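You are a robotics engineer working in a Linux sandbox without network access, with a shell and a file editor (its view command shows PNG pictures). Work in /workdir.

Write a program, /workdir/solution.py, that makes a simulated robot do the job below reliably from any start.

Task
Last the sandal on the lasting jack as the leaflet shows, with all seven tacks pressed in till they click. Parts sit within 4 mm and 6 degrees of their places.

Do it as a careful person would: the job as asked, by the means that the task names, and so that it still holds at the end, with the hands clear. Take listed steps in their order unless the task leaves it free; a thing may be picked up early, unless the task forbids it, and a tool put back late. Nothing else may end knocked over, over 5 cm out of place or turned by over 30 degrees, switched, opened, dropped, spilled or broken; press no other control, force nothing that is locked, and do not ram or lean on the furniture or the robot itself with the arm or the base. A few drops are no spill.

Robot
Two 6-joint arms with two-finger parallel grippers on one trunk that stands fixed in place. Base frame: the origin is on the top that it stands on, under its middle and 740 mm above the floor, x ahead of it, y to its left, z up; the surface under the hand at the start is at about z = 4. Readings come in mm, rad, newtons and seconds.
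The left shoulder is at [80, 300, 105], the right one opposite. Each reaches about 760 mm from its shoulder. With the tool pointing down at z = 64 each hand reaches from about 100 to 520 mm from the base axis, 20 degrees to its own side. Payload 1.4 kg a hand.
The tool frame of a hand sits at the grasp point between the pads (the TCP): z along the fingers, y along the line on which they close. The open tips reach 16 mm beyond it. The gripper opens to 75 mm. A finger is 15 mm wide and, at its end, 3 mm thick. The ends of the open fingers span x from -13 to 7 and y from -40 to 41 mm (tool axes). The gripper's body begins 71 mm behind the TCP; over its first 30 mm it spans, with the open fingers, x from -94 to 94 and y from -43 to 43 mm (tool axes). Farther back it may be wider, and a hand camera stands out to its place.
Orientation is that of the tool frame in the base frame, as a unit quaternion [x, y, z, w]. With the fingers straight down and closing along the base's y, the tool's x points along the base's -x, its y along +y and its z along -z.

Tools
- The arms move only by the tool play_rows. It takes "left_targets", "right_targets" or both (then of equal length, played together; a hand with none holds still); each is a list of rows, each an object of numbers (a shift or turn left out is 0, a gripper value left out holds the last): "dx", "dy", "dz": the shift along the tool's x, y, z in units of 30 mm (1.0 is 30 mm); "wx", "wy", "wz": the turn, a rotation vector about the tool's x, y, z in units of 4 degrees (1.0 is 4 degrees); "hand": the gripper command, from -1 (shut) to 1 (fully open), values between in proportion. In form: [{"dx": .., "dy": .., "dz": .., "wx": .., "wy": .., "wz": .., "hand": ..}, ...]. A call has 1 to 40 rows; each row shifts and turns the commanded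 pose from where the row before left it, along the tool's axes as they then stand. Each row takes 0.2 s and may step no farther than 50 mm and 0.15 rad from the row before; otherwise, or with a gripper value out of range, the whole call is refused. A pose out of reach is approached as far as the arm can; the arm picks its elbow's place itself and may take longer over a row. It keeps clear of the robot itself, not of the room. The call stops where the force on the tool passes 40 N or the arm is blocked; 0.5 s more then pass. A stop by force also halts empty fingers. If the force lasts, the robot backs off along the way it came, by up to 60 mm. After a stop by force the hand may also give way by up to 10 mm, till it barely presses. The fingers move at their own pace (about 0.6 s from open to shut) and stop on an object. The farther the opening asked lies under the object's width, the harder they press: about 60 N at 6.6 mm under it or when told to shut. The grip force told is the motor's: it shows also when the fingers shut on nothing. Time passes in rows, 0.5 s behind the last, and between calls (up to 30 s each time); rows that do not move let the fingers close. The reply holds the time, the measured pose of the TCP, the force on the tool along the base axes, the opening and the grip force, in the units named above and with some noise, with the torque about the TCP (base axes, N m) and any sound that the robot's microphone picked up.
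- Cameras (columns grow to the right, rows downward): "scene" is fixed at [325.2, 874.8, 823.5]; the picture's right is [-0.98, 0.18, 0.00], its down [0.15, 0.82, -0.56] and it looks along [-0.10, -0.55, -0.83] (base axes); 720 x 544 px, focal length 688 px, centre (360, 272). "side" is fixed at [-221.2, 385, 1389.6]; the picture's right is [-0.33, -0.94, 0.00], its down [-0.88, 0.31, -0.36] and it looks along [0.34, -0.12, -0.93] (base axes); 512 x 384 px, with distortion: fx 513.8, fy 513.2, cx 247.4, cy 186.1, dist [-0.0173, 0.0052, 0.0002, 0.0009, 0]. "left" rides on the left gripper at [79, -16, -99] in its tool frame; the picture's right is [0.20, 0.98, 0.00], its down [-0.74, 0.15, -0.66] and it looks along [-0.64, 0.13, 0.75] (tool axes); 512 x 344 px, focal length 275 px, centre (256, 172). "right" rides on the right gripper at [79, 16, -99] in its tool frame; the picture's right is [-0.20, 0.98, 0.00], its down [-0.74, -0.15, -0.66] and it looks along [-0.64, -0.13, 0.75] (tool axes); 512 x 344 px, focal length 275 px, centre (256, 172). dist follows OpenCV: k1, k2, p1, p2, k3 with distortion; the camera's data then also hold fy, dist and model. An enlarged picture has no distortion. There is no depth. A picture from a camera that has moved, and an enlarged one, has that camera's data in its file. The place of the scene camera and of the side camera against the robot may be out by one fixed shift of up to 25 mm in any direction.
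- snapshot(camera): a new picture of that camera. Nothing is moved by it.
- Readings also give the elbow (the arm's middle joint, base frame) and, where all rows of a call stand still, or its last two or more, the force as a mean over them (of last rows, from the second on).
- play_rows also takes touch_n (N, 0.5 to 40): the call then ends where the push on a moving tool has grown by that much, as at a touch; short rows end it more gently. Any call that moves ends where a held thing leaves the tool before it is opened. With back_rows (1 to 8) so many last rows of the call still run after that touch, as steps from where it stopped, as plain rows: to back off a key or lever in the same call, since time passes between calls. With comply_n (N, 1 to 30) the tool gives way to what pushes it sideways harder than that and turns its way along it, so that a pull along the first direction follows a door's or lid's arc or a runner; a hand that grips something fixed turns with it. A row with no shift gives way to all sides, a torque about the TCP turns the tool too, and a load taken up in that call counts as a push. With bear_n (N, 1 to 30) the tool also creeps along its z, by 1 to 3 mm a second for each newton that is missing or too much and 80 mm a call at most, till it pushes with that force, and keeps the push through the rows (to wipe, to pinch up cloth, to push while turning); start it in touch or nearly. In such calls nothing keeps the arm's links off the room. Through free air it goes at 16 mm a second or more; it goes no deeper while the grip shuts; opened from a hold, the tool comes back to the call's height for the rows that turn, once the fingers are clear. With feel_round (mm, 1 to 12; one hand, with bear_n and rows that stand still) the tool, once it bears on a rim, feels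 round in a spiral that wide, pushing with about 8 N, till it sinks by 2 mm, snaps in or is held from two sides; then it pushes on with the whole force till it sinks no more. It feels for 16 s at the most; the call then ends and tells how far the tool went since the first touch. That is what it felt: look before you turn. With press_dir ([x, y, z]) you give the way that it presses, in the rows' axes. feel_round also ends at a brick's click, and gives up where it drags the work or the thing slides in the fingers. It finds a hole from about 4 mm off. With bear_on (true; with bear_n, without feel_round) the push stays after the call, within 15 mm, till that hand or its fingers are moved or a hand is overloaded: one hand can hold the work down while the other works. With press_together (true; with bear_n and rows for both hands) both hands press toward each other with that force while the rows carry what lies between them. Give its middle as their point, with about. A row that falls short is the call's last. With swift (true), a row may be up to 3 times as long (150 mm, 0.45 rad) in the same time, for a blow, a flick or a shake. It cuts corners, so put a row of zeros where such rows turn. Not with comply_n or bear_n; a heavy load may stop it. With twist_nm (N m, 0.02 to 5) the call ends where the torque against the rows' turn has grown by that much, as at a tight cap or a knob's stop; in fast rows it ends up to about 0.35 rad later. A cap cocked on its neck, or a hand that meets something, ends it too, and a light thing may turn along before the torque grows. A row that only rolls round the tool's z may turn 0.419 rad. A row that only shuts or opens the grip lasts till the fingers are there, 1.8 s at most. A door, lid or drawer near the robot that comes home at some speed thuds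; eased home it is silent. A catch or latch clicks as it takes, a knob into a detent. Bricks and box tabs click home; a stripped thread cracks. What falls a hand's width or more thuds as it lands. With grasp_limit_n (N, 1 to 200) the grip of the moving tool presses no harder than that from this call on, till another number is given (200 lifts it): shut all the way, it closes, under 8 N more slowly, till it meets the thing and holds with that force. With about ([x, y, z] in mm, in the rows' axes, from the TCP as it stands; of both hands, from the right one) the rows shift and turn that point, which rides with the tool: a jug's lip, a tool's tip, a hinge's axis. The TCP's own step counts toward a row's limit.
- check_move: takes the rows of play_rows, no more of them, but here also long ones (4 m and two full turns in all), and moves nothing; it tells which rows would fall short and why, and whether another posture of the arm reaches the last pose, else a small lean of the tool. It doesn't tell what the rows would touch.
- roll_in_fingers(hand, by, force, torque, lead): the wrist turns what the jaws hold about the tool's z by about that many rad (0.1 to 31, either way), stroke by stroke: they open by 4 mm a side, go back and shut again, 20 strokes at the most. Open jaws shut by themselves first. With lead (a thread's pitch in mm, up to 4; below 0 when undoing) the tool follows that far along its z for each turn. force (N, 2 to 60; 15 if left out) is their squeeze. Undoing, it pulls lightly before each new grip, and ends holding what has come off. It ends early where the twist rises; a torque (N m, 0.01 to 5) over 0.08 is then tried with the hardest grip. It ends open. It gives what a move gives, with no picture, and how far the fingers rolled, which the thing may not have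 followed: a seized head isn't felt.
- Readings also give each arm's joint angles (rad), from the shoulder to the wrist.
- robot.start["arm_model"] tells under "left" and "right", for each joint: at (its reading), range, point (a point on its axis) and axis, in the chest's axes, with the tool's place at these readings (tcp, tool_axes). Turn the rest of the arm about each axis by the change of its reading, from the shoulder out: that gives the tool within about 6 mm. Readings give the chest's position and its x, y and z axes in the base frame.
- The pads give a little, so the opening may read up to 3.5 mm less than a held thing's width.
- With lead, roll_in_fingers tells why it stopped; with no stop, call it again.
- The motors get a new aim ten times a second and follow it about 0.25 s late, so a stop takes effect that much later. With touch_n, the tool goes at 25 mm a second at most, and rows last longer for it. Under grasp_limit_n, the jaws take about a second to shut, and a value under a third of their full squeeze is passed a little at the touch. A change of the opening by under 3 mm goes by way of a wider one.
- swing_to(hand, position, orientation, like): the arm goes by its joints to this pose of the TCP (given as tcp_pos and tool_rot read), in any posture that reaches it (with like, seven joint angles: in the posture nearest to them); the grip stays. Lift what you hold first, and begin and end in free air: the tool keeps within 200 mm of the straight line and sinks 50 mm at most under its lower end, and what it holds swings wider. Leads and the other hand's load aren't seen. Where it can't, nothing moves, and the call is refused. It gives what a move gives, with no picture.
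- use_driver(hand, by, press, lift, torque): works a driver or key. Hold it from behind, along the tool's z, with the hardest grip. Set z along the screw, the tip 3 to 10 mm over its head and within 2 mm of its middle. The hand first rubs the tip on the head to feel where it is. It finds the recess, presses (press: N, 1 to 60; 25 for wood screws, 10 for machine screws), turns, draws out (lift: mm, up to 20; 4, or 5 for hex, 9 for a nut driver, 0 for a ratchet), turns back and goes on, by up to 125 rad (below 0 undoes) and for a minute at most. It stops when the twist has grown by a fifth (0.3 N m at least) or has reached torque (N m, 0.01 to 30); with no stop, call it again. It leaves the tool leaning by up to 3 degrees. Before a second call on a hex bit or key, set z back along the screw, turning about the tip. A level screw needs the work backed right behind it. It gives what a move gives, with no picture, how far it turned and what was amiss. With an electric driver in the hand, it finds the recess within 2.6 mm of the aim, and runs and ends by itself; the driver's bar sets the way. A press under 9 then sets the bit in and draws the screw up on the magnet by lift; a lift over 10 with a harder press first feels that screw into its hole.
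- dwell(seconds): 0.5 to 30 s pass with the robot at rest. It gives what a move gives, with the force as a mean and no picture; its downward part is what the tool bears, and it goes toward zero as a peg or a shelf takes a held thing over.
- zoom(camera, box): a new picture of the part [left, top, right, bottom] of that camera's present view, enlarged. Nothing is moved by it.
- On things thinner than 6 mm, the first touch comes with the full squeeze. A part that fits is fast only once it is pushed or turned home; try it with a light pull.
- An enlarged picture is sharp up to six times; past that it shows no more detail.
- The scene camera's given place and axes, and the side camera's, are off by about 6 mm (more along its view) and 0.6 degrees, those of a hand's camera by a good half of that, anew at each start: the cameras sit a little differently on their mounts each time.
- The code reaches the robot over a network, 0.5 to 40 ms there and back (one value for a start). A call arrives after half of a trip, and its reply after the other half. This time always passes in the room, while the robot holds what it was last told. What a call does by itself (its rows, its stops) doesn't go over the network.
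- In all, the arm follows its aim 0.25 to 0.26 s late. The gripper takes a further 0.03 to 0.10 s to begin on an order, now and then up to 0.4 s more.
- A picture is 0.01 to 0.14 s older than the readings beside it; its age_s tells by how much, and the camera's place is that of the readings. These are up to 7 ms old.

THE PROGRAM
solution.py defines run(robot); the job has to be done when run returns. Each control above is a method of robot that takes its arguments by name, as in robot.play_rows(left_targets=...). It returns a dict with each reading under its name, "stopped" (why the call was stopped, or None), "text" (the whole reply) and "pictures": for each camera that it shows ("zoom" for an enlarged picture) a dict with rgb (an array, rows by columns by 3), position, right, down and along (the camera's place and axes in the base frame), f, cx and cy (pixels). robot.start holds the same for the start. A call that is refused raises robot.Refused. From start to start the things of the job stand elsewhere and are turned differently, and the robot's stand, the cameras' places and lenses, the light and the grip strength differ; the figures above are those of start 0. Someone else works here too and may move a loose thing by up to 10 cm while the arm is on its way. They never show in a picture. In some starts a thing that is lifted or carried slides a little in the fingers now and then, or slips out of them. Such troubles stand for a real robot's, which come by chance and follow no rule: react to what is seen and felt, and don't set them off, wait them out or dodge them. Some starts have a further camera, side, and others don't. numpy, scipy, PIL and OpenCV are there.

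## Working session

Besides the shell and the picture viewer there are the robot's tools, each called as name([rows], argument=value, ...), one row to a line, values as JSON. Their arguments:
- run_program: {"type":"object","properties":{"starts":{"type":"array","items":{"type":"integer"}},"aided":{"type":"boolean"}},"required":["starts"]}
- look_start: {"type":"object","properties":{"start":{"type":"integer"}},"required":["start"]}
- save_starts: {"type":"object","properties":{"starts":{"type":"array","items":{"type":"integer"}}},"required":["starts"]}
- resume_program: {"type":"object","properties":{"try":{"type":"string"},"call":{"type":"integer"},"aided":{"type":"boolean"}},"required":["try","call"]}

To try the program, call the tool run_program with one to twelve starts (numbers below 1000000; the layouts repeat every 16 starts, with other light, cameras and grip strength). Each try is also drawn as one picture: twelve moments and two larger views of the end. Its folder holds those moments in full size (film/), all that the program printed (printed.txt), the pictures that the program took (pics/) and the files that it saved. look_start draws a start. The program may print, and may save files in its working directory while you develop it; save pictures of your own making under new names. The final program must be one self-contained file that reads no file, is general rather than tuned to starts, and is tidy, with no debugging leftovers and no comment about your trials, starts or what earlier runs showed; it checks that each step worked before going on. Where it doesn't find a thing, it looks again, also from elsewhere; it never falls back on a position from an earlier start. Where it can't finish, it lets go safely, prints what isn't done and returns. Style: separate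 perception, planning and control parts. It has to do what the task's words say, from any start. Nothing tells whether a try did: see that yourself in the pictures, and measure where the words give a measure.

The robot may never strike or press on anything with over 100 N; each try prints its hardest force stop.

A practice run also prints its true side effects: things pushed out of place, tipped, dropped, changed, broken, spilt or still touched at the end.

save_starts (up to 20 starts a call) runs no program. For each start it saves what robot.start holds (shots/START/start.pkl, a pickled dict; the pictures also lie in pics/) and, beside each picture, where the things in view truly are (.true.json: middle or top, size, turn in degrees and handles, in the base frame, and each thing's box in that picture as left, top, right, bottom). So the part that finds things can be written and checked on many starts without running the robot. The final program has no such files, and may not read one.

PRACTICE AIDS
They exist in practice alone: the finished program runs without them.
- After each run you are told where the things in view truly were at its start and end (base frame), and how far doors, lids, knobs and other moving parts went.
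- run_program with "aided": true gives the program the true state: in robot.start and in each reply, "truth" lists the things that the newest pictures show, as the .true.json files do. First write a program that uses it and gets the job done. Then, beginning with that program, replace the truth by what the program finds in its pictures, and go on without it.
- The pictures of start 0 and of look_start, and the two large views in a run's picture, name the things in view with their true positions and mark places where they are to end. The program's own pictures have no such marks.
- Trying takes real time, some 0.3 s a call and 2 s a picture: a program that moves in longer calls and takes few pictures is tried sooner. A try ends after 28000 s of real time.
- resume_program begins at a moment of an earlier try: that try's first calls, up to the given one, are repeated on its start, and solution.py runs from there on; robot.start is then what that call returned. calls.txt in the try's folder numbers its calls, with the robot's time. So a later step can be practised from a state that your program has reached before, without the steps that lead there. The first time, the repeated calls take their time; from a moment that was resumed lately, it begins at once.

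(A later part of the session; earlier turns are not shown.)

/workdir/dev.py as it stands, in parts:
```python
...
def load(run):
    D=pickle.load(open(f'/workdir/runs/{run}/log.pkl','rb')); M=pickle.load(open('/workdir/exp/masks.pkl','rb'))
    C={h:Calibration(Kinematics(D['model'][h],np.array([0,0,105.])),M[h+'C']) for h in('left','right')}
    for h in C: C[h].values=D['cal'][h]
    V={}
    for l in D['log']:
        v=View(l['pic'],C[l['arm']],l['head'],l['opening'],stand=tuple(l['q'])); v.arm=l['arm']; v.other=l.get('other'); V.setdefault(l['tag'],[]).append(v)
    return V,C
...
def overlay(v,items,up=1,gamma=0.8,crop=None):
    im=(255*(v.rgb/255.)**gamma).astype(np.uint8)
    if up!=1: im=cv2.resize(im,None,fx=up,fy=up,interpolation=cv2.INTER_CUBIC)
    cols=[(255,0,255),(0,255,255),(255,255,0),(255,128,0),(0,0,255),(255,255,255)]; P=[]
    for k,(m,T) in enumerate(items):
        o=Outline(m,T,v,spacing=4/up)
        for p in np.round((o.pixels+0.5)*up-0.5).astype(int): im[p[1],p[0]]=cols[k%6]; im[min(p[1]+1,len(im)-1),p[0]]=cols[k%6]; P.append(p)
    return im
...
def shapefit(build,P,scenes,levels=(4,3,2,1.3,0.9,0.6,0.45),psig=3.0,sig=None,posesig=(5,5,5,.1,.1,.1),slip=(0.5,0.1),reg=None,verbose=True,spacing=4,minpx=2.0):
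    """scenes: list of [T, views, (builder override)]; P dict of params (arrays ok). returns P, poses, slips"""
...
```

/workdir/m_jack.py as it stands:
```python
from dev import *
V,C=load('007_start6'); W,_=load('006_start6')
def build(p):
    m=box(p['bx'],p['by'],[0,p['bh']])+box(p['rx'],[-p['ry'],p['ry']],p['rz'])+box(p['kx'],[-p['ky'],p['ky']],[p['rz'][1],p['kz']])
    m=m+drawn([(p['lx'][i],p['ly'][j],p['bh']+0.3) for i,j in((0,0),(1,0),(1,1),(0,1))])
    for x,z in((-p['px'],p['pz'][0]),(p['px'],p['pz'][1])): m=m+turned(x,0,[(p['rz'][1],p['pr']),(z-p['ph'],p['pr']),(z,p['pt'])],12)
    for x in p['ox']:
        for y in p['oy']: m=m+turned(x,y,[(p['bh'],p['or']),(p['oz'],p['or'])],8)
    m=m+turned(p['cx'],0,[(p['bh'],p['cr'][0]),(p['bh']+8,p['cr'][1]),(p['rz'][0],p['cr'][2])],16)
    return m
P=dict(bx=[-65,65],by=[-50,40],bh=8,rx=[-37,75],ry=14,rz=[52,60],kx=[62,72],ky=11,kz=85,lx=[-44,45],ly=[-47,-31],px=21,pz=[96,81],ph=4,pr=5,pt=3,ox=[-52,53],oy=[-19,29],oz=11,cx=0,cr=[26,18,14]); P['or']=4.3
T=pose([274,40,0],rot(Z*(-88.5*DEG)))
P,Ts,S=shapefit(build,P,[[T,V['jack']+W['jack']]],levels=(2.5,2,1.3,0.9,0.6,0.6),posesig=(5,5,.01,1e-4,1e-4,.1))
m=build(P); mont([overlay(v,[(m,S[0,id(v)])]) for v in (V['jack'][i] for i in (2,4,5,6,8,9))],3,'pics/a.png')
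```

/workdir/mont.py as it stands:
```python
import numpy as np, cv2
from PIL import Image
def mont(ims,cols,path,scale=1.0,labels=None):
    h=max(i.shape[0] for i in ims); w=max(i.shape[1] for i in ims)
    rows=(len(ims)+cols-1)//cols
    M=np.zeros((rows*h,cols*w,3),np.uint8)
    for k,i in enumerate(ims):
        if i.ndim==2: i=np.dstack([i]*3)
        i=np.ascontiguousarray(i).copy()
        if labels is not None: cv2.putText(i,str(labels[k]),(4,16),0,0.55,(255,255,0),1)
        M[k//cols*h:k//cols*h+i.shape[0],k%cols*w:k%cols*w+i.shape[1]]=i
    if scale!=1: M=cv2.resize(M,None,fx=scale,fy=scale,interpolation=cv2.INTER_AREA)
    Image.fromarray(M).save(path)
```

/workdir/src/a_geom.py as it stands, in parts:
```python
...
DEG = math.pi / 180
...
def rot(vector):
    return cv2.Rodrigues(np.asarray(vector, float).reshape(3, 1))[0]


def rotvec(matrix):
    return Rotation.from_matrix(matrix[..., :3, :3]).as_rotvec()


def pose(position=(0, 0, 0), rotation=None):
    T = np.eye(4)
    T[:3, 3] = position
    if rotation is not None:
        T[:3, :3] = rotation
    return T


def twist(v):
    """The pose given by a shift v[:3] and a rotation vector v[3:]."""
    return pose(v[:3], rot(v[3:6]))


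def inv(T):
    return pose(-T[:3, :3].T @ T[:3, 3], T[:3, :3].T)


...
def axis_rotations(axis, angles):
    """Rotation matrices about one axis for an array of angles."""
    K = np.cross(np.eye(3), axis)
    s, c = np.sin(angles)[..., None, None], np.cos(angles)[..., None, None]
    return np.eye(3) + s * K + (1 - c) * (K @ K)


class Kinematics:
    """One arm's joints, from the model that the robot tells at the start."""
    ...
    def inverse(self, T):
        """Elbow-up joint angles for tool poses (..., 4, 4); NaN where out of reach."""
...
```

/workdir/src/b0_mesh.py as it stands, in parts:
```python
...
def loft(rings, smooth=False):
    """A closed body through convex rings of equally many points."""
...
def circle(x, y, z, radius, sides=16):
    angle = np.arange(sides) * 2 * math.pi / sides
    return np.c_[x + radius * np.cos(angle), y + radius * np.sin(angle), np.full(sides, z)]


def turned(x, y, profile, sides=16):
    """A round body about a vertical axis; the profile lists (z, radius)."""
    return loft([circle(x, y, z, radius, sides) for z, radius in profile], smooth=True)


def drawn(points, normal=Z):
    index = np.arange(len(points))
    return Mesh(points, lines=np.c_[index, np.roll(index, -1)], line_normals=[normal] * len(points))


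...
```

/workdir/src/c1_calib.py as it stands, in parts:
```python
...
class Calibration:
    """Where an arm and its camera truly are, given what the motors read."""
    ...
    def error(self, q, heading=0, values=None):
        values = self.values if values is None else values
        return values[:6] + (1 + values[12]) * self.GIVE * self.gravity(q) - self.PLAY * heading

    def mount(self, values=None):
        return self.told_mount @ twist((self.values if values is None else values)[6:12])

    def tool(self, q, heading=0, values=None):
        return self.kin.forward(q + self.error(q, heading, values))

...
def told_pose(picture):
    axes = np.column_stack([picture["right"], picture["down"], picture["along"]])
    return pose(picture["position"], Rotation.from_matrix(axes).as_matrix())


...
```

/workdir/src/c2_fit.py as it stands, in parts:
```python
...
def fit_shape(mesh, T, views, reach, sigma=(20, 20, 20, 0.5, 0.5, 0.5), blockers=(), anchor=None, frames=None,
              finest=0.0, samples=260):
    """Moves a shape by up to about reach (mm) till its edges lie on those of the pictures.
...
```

View /workdir/pics/a.png

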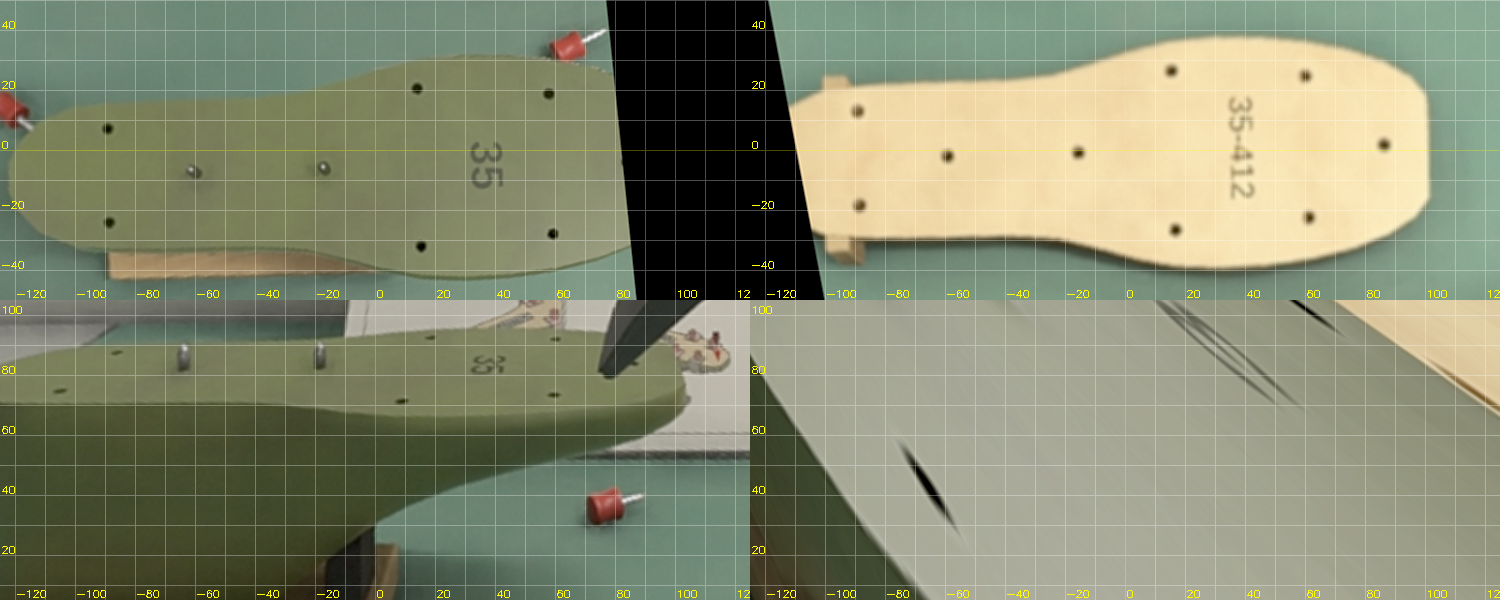

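View /workdir/pics/b.png

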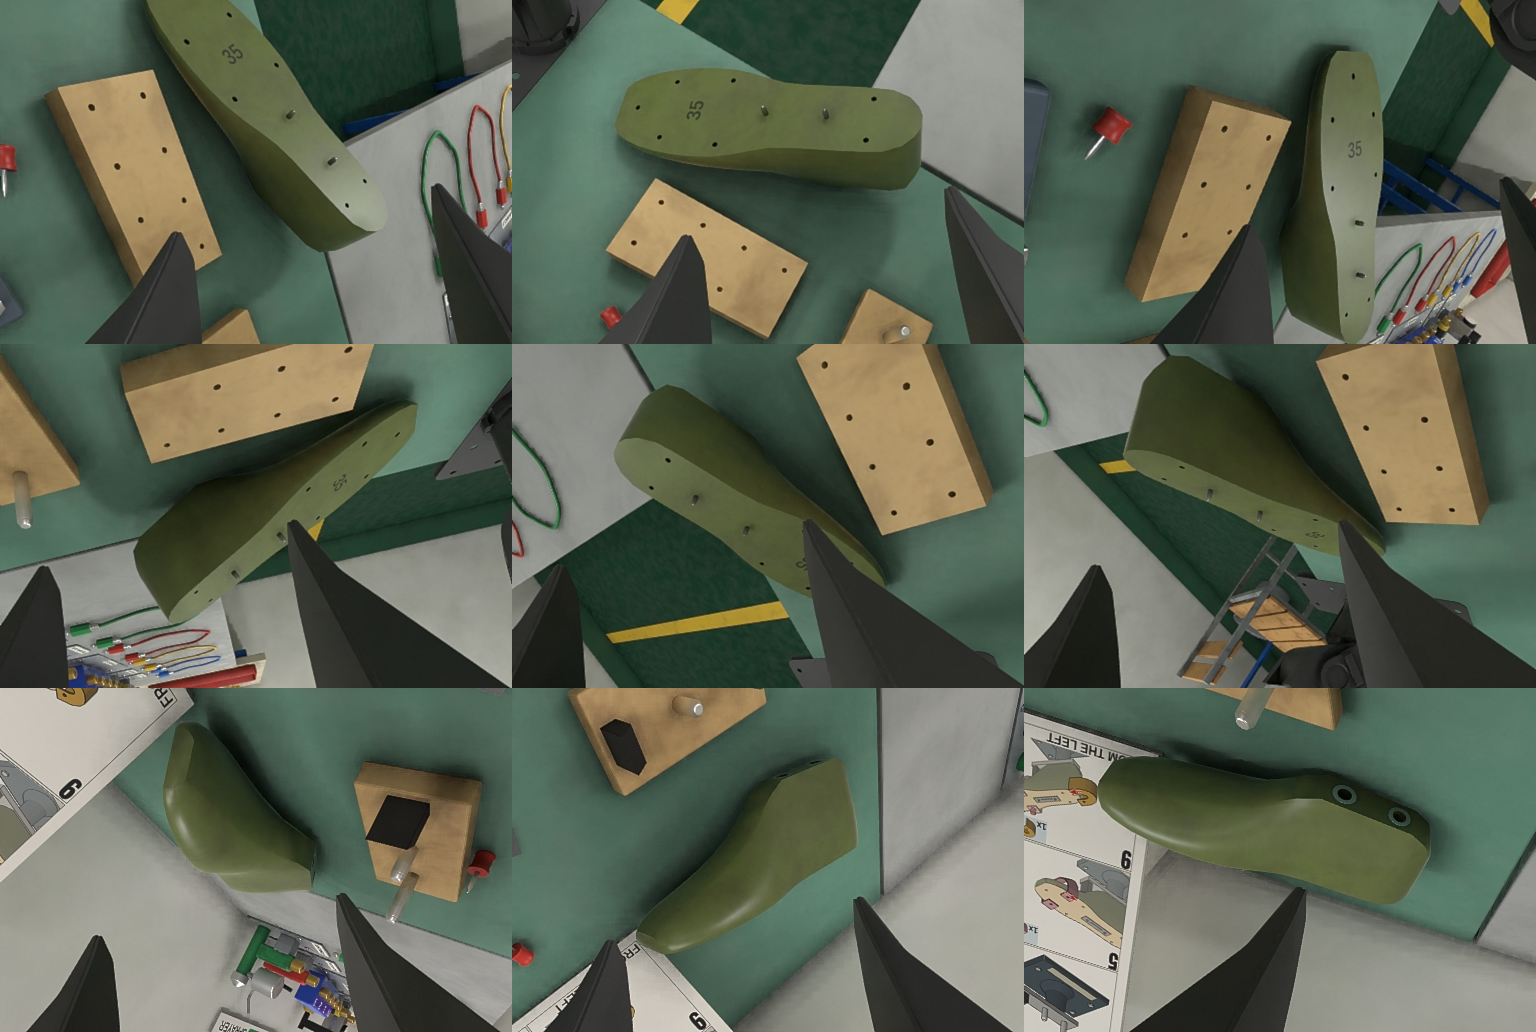

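```bash
cd /workdir
cat > fitk2.py <<'E'
from dev import *
M=pickle.load(open('exp/masks.pkl','rb'))
d=pickle.load(open('shots/6/start.pkl','rb'))
for run in('runs/005_start6','runs/005_start22'):
  L=[l for l in pickle.load(open(run+'/log.pkl','rb')) if l['tag']=='v']
  P,Xs,cnt,obs=pickle.load(open(run+'/sfm.pkl','rb'))
  C={h:Calibration(Kinematics(d['arm_model'][h],np.array([0,0,105.])),M[h+'C']) for h in('left','right')}
  I={h:[i for i,l in enumerate(L) if l['arm']==h and cnt[i]>40] for h in C}
  Q={h:np.array([C[h].kin.inverse(told_pose(L[i]['pic'])@inv(C[h].told_mount)) for i in I[h]]) for h in C}
  Hd={h:np.array([np.sign(L[i]['q']-L[i-1]['q']) for i in I[h]]) for h in C}
  for mode in (0,1,2):
    def f(x):
        G=twist(x[:6]*[1,1,1,DEG,DEG,DEG]); out=[]
        for n,h in enumerate(C):
            v=x[7+13*n:20+13*n]*Calibration.SIGMA
            B=twist(x[33:39]*[0,1,1,DEG,DEG,0]*(mode>0)*n); B=pose(C[h].kin.base)@B@pose(-C[h].kin.base)
            k=C[h].kin; Qt=Q[h]+C[h].error(Q[h],Hd[h],v); T=np.tile(np.eye(4),(len(Qt),1,1))
            for j in range(6):
                E=pose(k.points[j])@twist(x[39+36*n+6*j:45+36*n+6*j]*[.5,.5,.5,.2*DEG,.2*DEG,.2*DEG]*(mode>1)*(j>0))@pose(-k.points[j])
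                S=np.tile(np.eye(4),(len(Qt),1,1)); S[:,:3,:3]=axis_rotations(k.axes[j],Qt[:,j]-k.at[j]); S[:,:3,3]=k.points[j]-S[:,:3,:3]@k.points[j]
                T=T@E@S
            T=B@T@k.tool@C[h].mount(v)
            p=P[I[h]].copy(); p[:,:3,3]+=(p[:,:3,3]-[350,0,100])*x[6]/100; e=np.linalg.inv(T)@G@p
            out.append(np.c_[e[:,:3,3]/0.3,rotvec(e)/DEG/0.07].ravel())
        return np.r_[np.concatenate(out),x[7:33],x[33:39]*0.1,x[39:]]
    r=least_squares(f,np.zeros(111),loss='soft_l1'); x=r.x; e=r.fun[:-104].reshape(-1,6)
    print(mode,'cost %.0f'%r.cost,np.sqrt((e**2).mean(0))*([.3]*3+[.07]*3),'G',x[:7],'B',x[34:38],np.abs(x[39:]).max().round(2))
E
python fitk2.py
```

```text
0 cost 145 [0.55 0.63 0.29 0.07 0.09 0.07] G [-5.87 18.64  1.87  2.07  1.16  0.32  0.5 ] B [0. 0. 0. 0.] 0.0
1 cost 132 [0.5  0.59 0.27 0.06 0.1  0.06] G [-5.88 18.37  1.59  2.16  1.41  0.46  0.58] B [-0.63  0.37  0.06  0.46] 0.0
2 cost 124 [0.49 0.57 0.27 0.06 0.09 0.06] G [-6.21 18.14  1.65  2.18  1.42  0.42  0.55] B [-1.19  0.56  0.08  0.49] 0.85
0 cost 108 [0.38 0.43 0.29 0.07 0.09 0.05] G [-5.74 17.43  3.33  2.04  1.48  0.22 -1.68] B [0. 0. 0. 0.] 0.0
1 cost 105 [0.39 0.43 0.28 0.07 0.09 0.05] G [-5.76 17.65  2.53  2.15  1.61  0.26 -1.65] B [ 0.17 -1.56  0.11  0.22] 0.0
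2 cost 101 [0.39 0.42 0.28 0.07 0.09 0.04] G [-5.72 17.77  2.23  2.18  1.65  0.28 -1.65] B [ 0.17 -2.36  0.18  0.27] 0.47
```

```bash
cd /workdir; cat > m_last.py <<'E'
from dev import *
V,C=load('007_start6'); W,_=load('006_start6'); U,_=load('007_start12'); U2,_=load('006_start12'); Q,_=load('007_start10')
xs=np.array([0,5,12,22,45,70,85,100,115,130,145,160,180,200,214,222,226.])
w=np.array([9,16,21,25,26,26,26.5,28,32,36,38.5,38.5,36,31.5,26,21,16.])
h=np.array([66,73,76,76,76,76,71,60,50,44,39,35,30,24,19,14,9.])
FR=np.array([0,.2,.45,.68,.85,.96,1.])
prof=np.array([np.interp(x,[70,120],[a,b]) for x in xs for a,b in zip([1,.96,.88,.78,.68,.58,.55],[1,.98,.88,.7,.48,.25,.05])]).reshape(len(xs),-1)
def body(p):
    R=[]
    for x,hh,ys in zip(p['xs'],p['h'],p['y']):
        half=[(x,y,-f*hh) for f,y in zip(FR,ys)]
        R.append(half+[(a,-b,c) for a,b,c in half[::-1]])
    return loft(R)
def build(p):
    m=body(p)
    for x,y in zip(p['hx'],p['hy']):
        for s in (1,-1): m=m+drawn(circle(x,s*y,0.05,p['hr'],12))
    m=m+drawn(circle(p['tx'],0,0.05,p['hr'],12))
    for x in p['px']: m=m+turned(x,0,[(0,p['pr']),(p['pz'][0],p['pr']),(p['pz'][1],0.5)],8)
    for x in p['sx']:
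        for r in p['sr']: m=m+drawn(circle(x,0,-p['h'][4]-0.1,r,16),-Z)
    return m
P=dict(xs=xs,h=h,y=prof*w[:,None],hx=[33.5,137.5,182],hy=[15.7,26.5,23.7],tx=208,hr=1.8,px=[62,105.5],pr=1.8,pz=[5,8],sx=[26,65],sr=[5,8])
def T0(c,yaw,R): 
    R=rot(Z*yaw*DEG)@R; return pose(np.array(c)-R@[113,0,-35],R)
def best(cands,views):
    m=build(P); fs=[fit_shape(m,T,views[::2],14) for T in cands]; print([round(f.support,2) for f in fs]); return max(fs,key=lambda f:f.support).pose
if __name__=='__main__':
  if os.path.exists('m_last.pkl'): P,Ts=pickle.load(open('m_last.pkl','rb'))
  else:
    Ts=[best([T0([417,137,56],-88.5,np.eye(3))],V['last']),best([T0([268,303,27],-164,rot(Y*23*DEG))],Q['last']),best([T0([531,195,29],-104,rot(X*s*76*DEG)) for s in(1,-1)],U['last'])]
  def reg(p):
    y=p['y']/p['y'][:,:1]; x=xs; 
    d2=lambda a:np.diff(np.diff(a,axis=0)/np.diff(x).reshape(-1,*[1]*(a.ndim-1)),axis=0)
    yy=p['y']; sl=np.diff(yy,axis=1)/np.diff(FR)
    return np.r_[d2(y).ravel()/0.0012,d2(p['h'])/0.25,(p['h'][2:6]-p['h'][4])/0.05,np.maximum(np.diff(sl,axis=1),0).ravel()/1.5,np.maximum(sl,0).ravel()/0.5,np.maximum(0.3-yy[:,-1],0)*20]
  sc=[[Ts[0],V['last']+W['last']],[Ts[1],Q['last']],[Ts[2],U['last']+U2['last']]]
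  P,Ts,S=shapefit(build,P,sc,levels=eval(sys.argv[1]),sig=dict(xs=np.r_[.01,[1]*3,[.01]*2,2,[.01]*6,1,1,1,2],h=6,y=4,sx=6),reg=reg,verbose=True,spacing=5)
  pickle.dump((P,Ts),open('m_last.pkl','wb'))
  m=build(P); mont([overlay(sc[s][1][i],[(m,S[s,id(sc[s][1][i])])]) for s,i in ((0,1),(0,4),(0,7),(1,3),(1,9),(1,15),(2,1),(2,2),(2,3))],3,'pics/a.png')
E
rm -f m_last.pkl; time python m_last.py "(6,5,4,3,3,2,2,1.3)" | cut -c1-300;  python m_last.py "(3,2,2,1.3,.9,.6)" | sed 's/; y=.*\]\]?*;/;/'; python -c "
import pickle,numpy as np
P,_=pickle.load(open('m_last.pkl','rb')); print(np.c_[P['xs'],P['h'],P['y']].round(1).tolist())"
```

```text
[np.float64(0.73)]
[np.float64(0.58)]
[np.float64(0.21), np.float64(0.48)]
support 0.84 rms 0.302 slips [0.98 0.85 1.  ]
xs=[-0.0, 7.37, 15.6, 22.55, 45.0, 70.0, 84.37, 100.0, 115.0, 130.0, 145.0, 160.0, 180.0, 200.52, 214.23, 221.05, 225.56]?; h=[53.82, 66.25, 73.88, 73.96, 73.95, 74.0, 74.07, 65.75, 53.57, 43.7, 36.94, 31.8, 26.75, 22.76, 17.7, 14.1, 12.6]?; y=[[7.15, 6.98, 6.36, 5.43, 4.78, 4.4, 3.02], [17.37, 16.9
pose [415.52 251.33  84.31] [ -1.     0.02 -88.53]
pose [359.41 330.16  99.89] [  -0.81   22.66 -164.04]
pose [593.43 283.27  17.23] [ -76.56   -4.91 -105.05]
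support 0.84 rms 0.299 slips [0.95 0.87 0.98]
xs=[-0.0, 8.0, 17.95, 22.61, 45.0, 70.0, 84.32, 100.0, 115.0, 130.0, 145.0, 160.0, 180.0, 200.36, 213.99, 220.87, 225.58]?; h=[53.92, 66.95, 73.91, 73.99, 73.98, 74.04, 74.12, 65.78, 53.42, 43.39, 36.63, 31.49, 26.33, 22.17, 17.58, 14.15, 12.28]?; hx=[33.79, 137.68, 182.67]?; hy=[14.56, 26.75, 24.2]?; tx=207.72?; hr=0.46?; px=[63.29, 107.33]; pr=-1.63; pz=[7.02, 9.38]; sx=[25.19, 63.64]; sr=[2.17, 11.78]
pose [415.53 251.38  84.28] [ -0.98   0.01 -88.53]
pose [359.3  330.24  99.91] [  -0.79   22.63 -163.98]
pose [593.45 283.26  17.22] [ -76.56   -4.9  -105.03]
[[-0.0, 53.9, 7.2, 7.0, 6.4, 5.5, 4.8, 4.5, 3.4], [8.0, 67.0, 17.9, 17.5, 16.0, 13.5, 11.8, 10.8, 8.5], [18.0, 73.9, 22.4, 21.9, 20.2, 16.7, 14.2, 12.7, 10.5], [22.6, 74.0, 24.1, 23.6, 21.9, 17.7, 14.7, 12.7, 11.2], [45.0, 74.0, 25.4, 25.2, 23.8, 18.7, 14.9, 12.5, 11.4], [70.0, 74.0, 25.6, 25.5, 24.2, 19.3, 15.1, 12.5, 11.5], [84.3, 74.1, 25.7, 25.7, 24.3, 19.9, 15.4, 12.6, 11.3], [100.0, 65.8, 27.1, 27.1, 25.4, 21.4, 16.5, 13.0, 11.5], [115.0, 53.4, 31.0, 31.0, 29.3, 25.0, 19.0, 14.3, 12.1], [130.0, 43.4, 35.3, 35.3, 33.9, 28.9, 21.8, 15.4, 12.5], [145.0, 36.6, 37.5, 37.6, 36.5, 30.6, 22.9, 15.4, 12.0], [160.0, 31.5, 37.9, 38.0, 36.9, 30.9, 22.5, 15.2, 10.3], [180.0, 26.3, 36.6, 36.8, 35.2, 29.6, 21.6, 14.7, 7.4], [200.4, 22.2, 32.6, 32.7, 30.4, 26.1, 20.0, 14.2, 4.0], [214.0, 17.6, 27.4, 27.2, 25.3, 22.1, 17.9, 13.1, 1.7], [220.9, 14.2, 22.9, 22.6, 21.1, 18.6, 15.8, 11.7, 0.6], [225.6, 12.3, 17.2, 17.0, 16.0, 14.1, 12.2, 9.1, 0.2]]
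real	0m26.470s
user	0m35.956s
sys	0m1.017s
```

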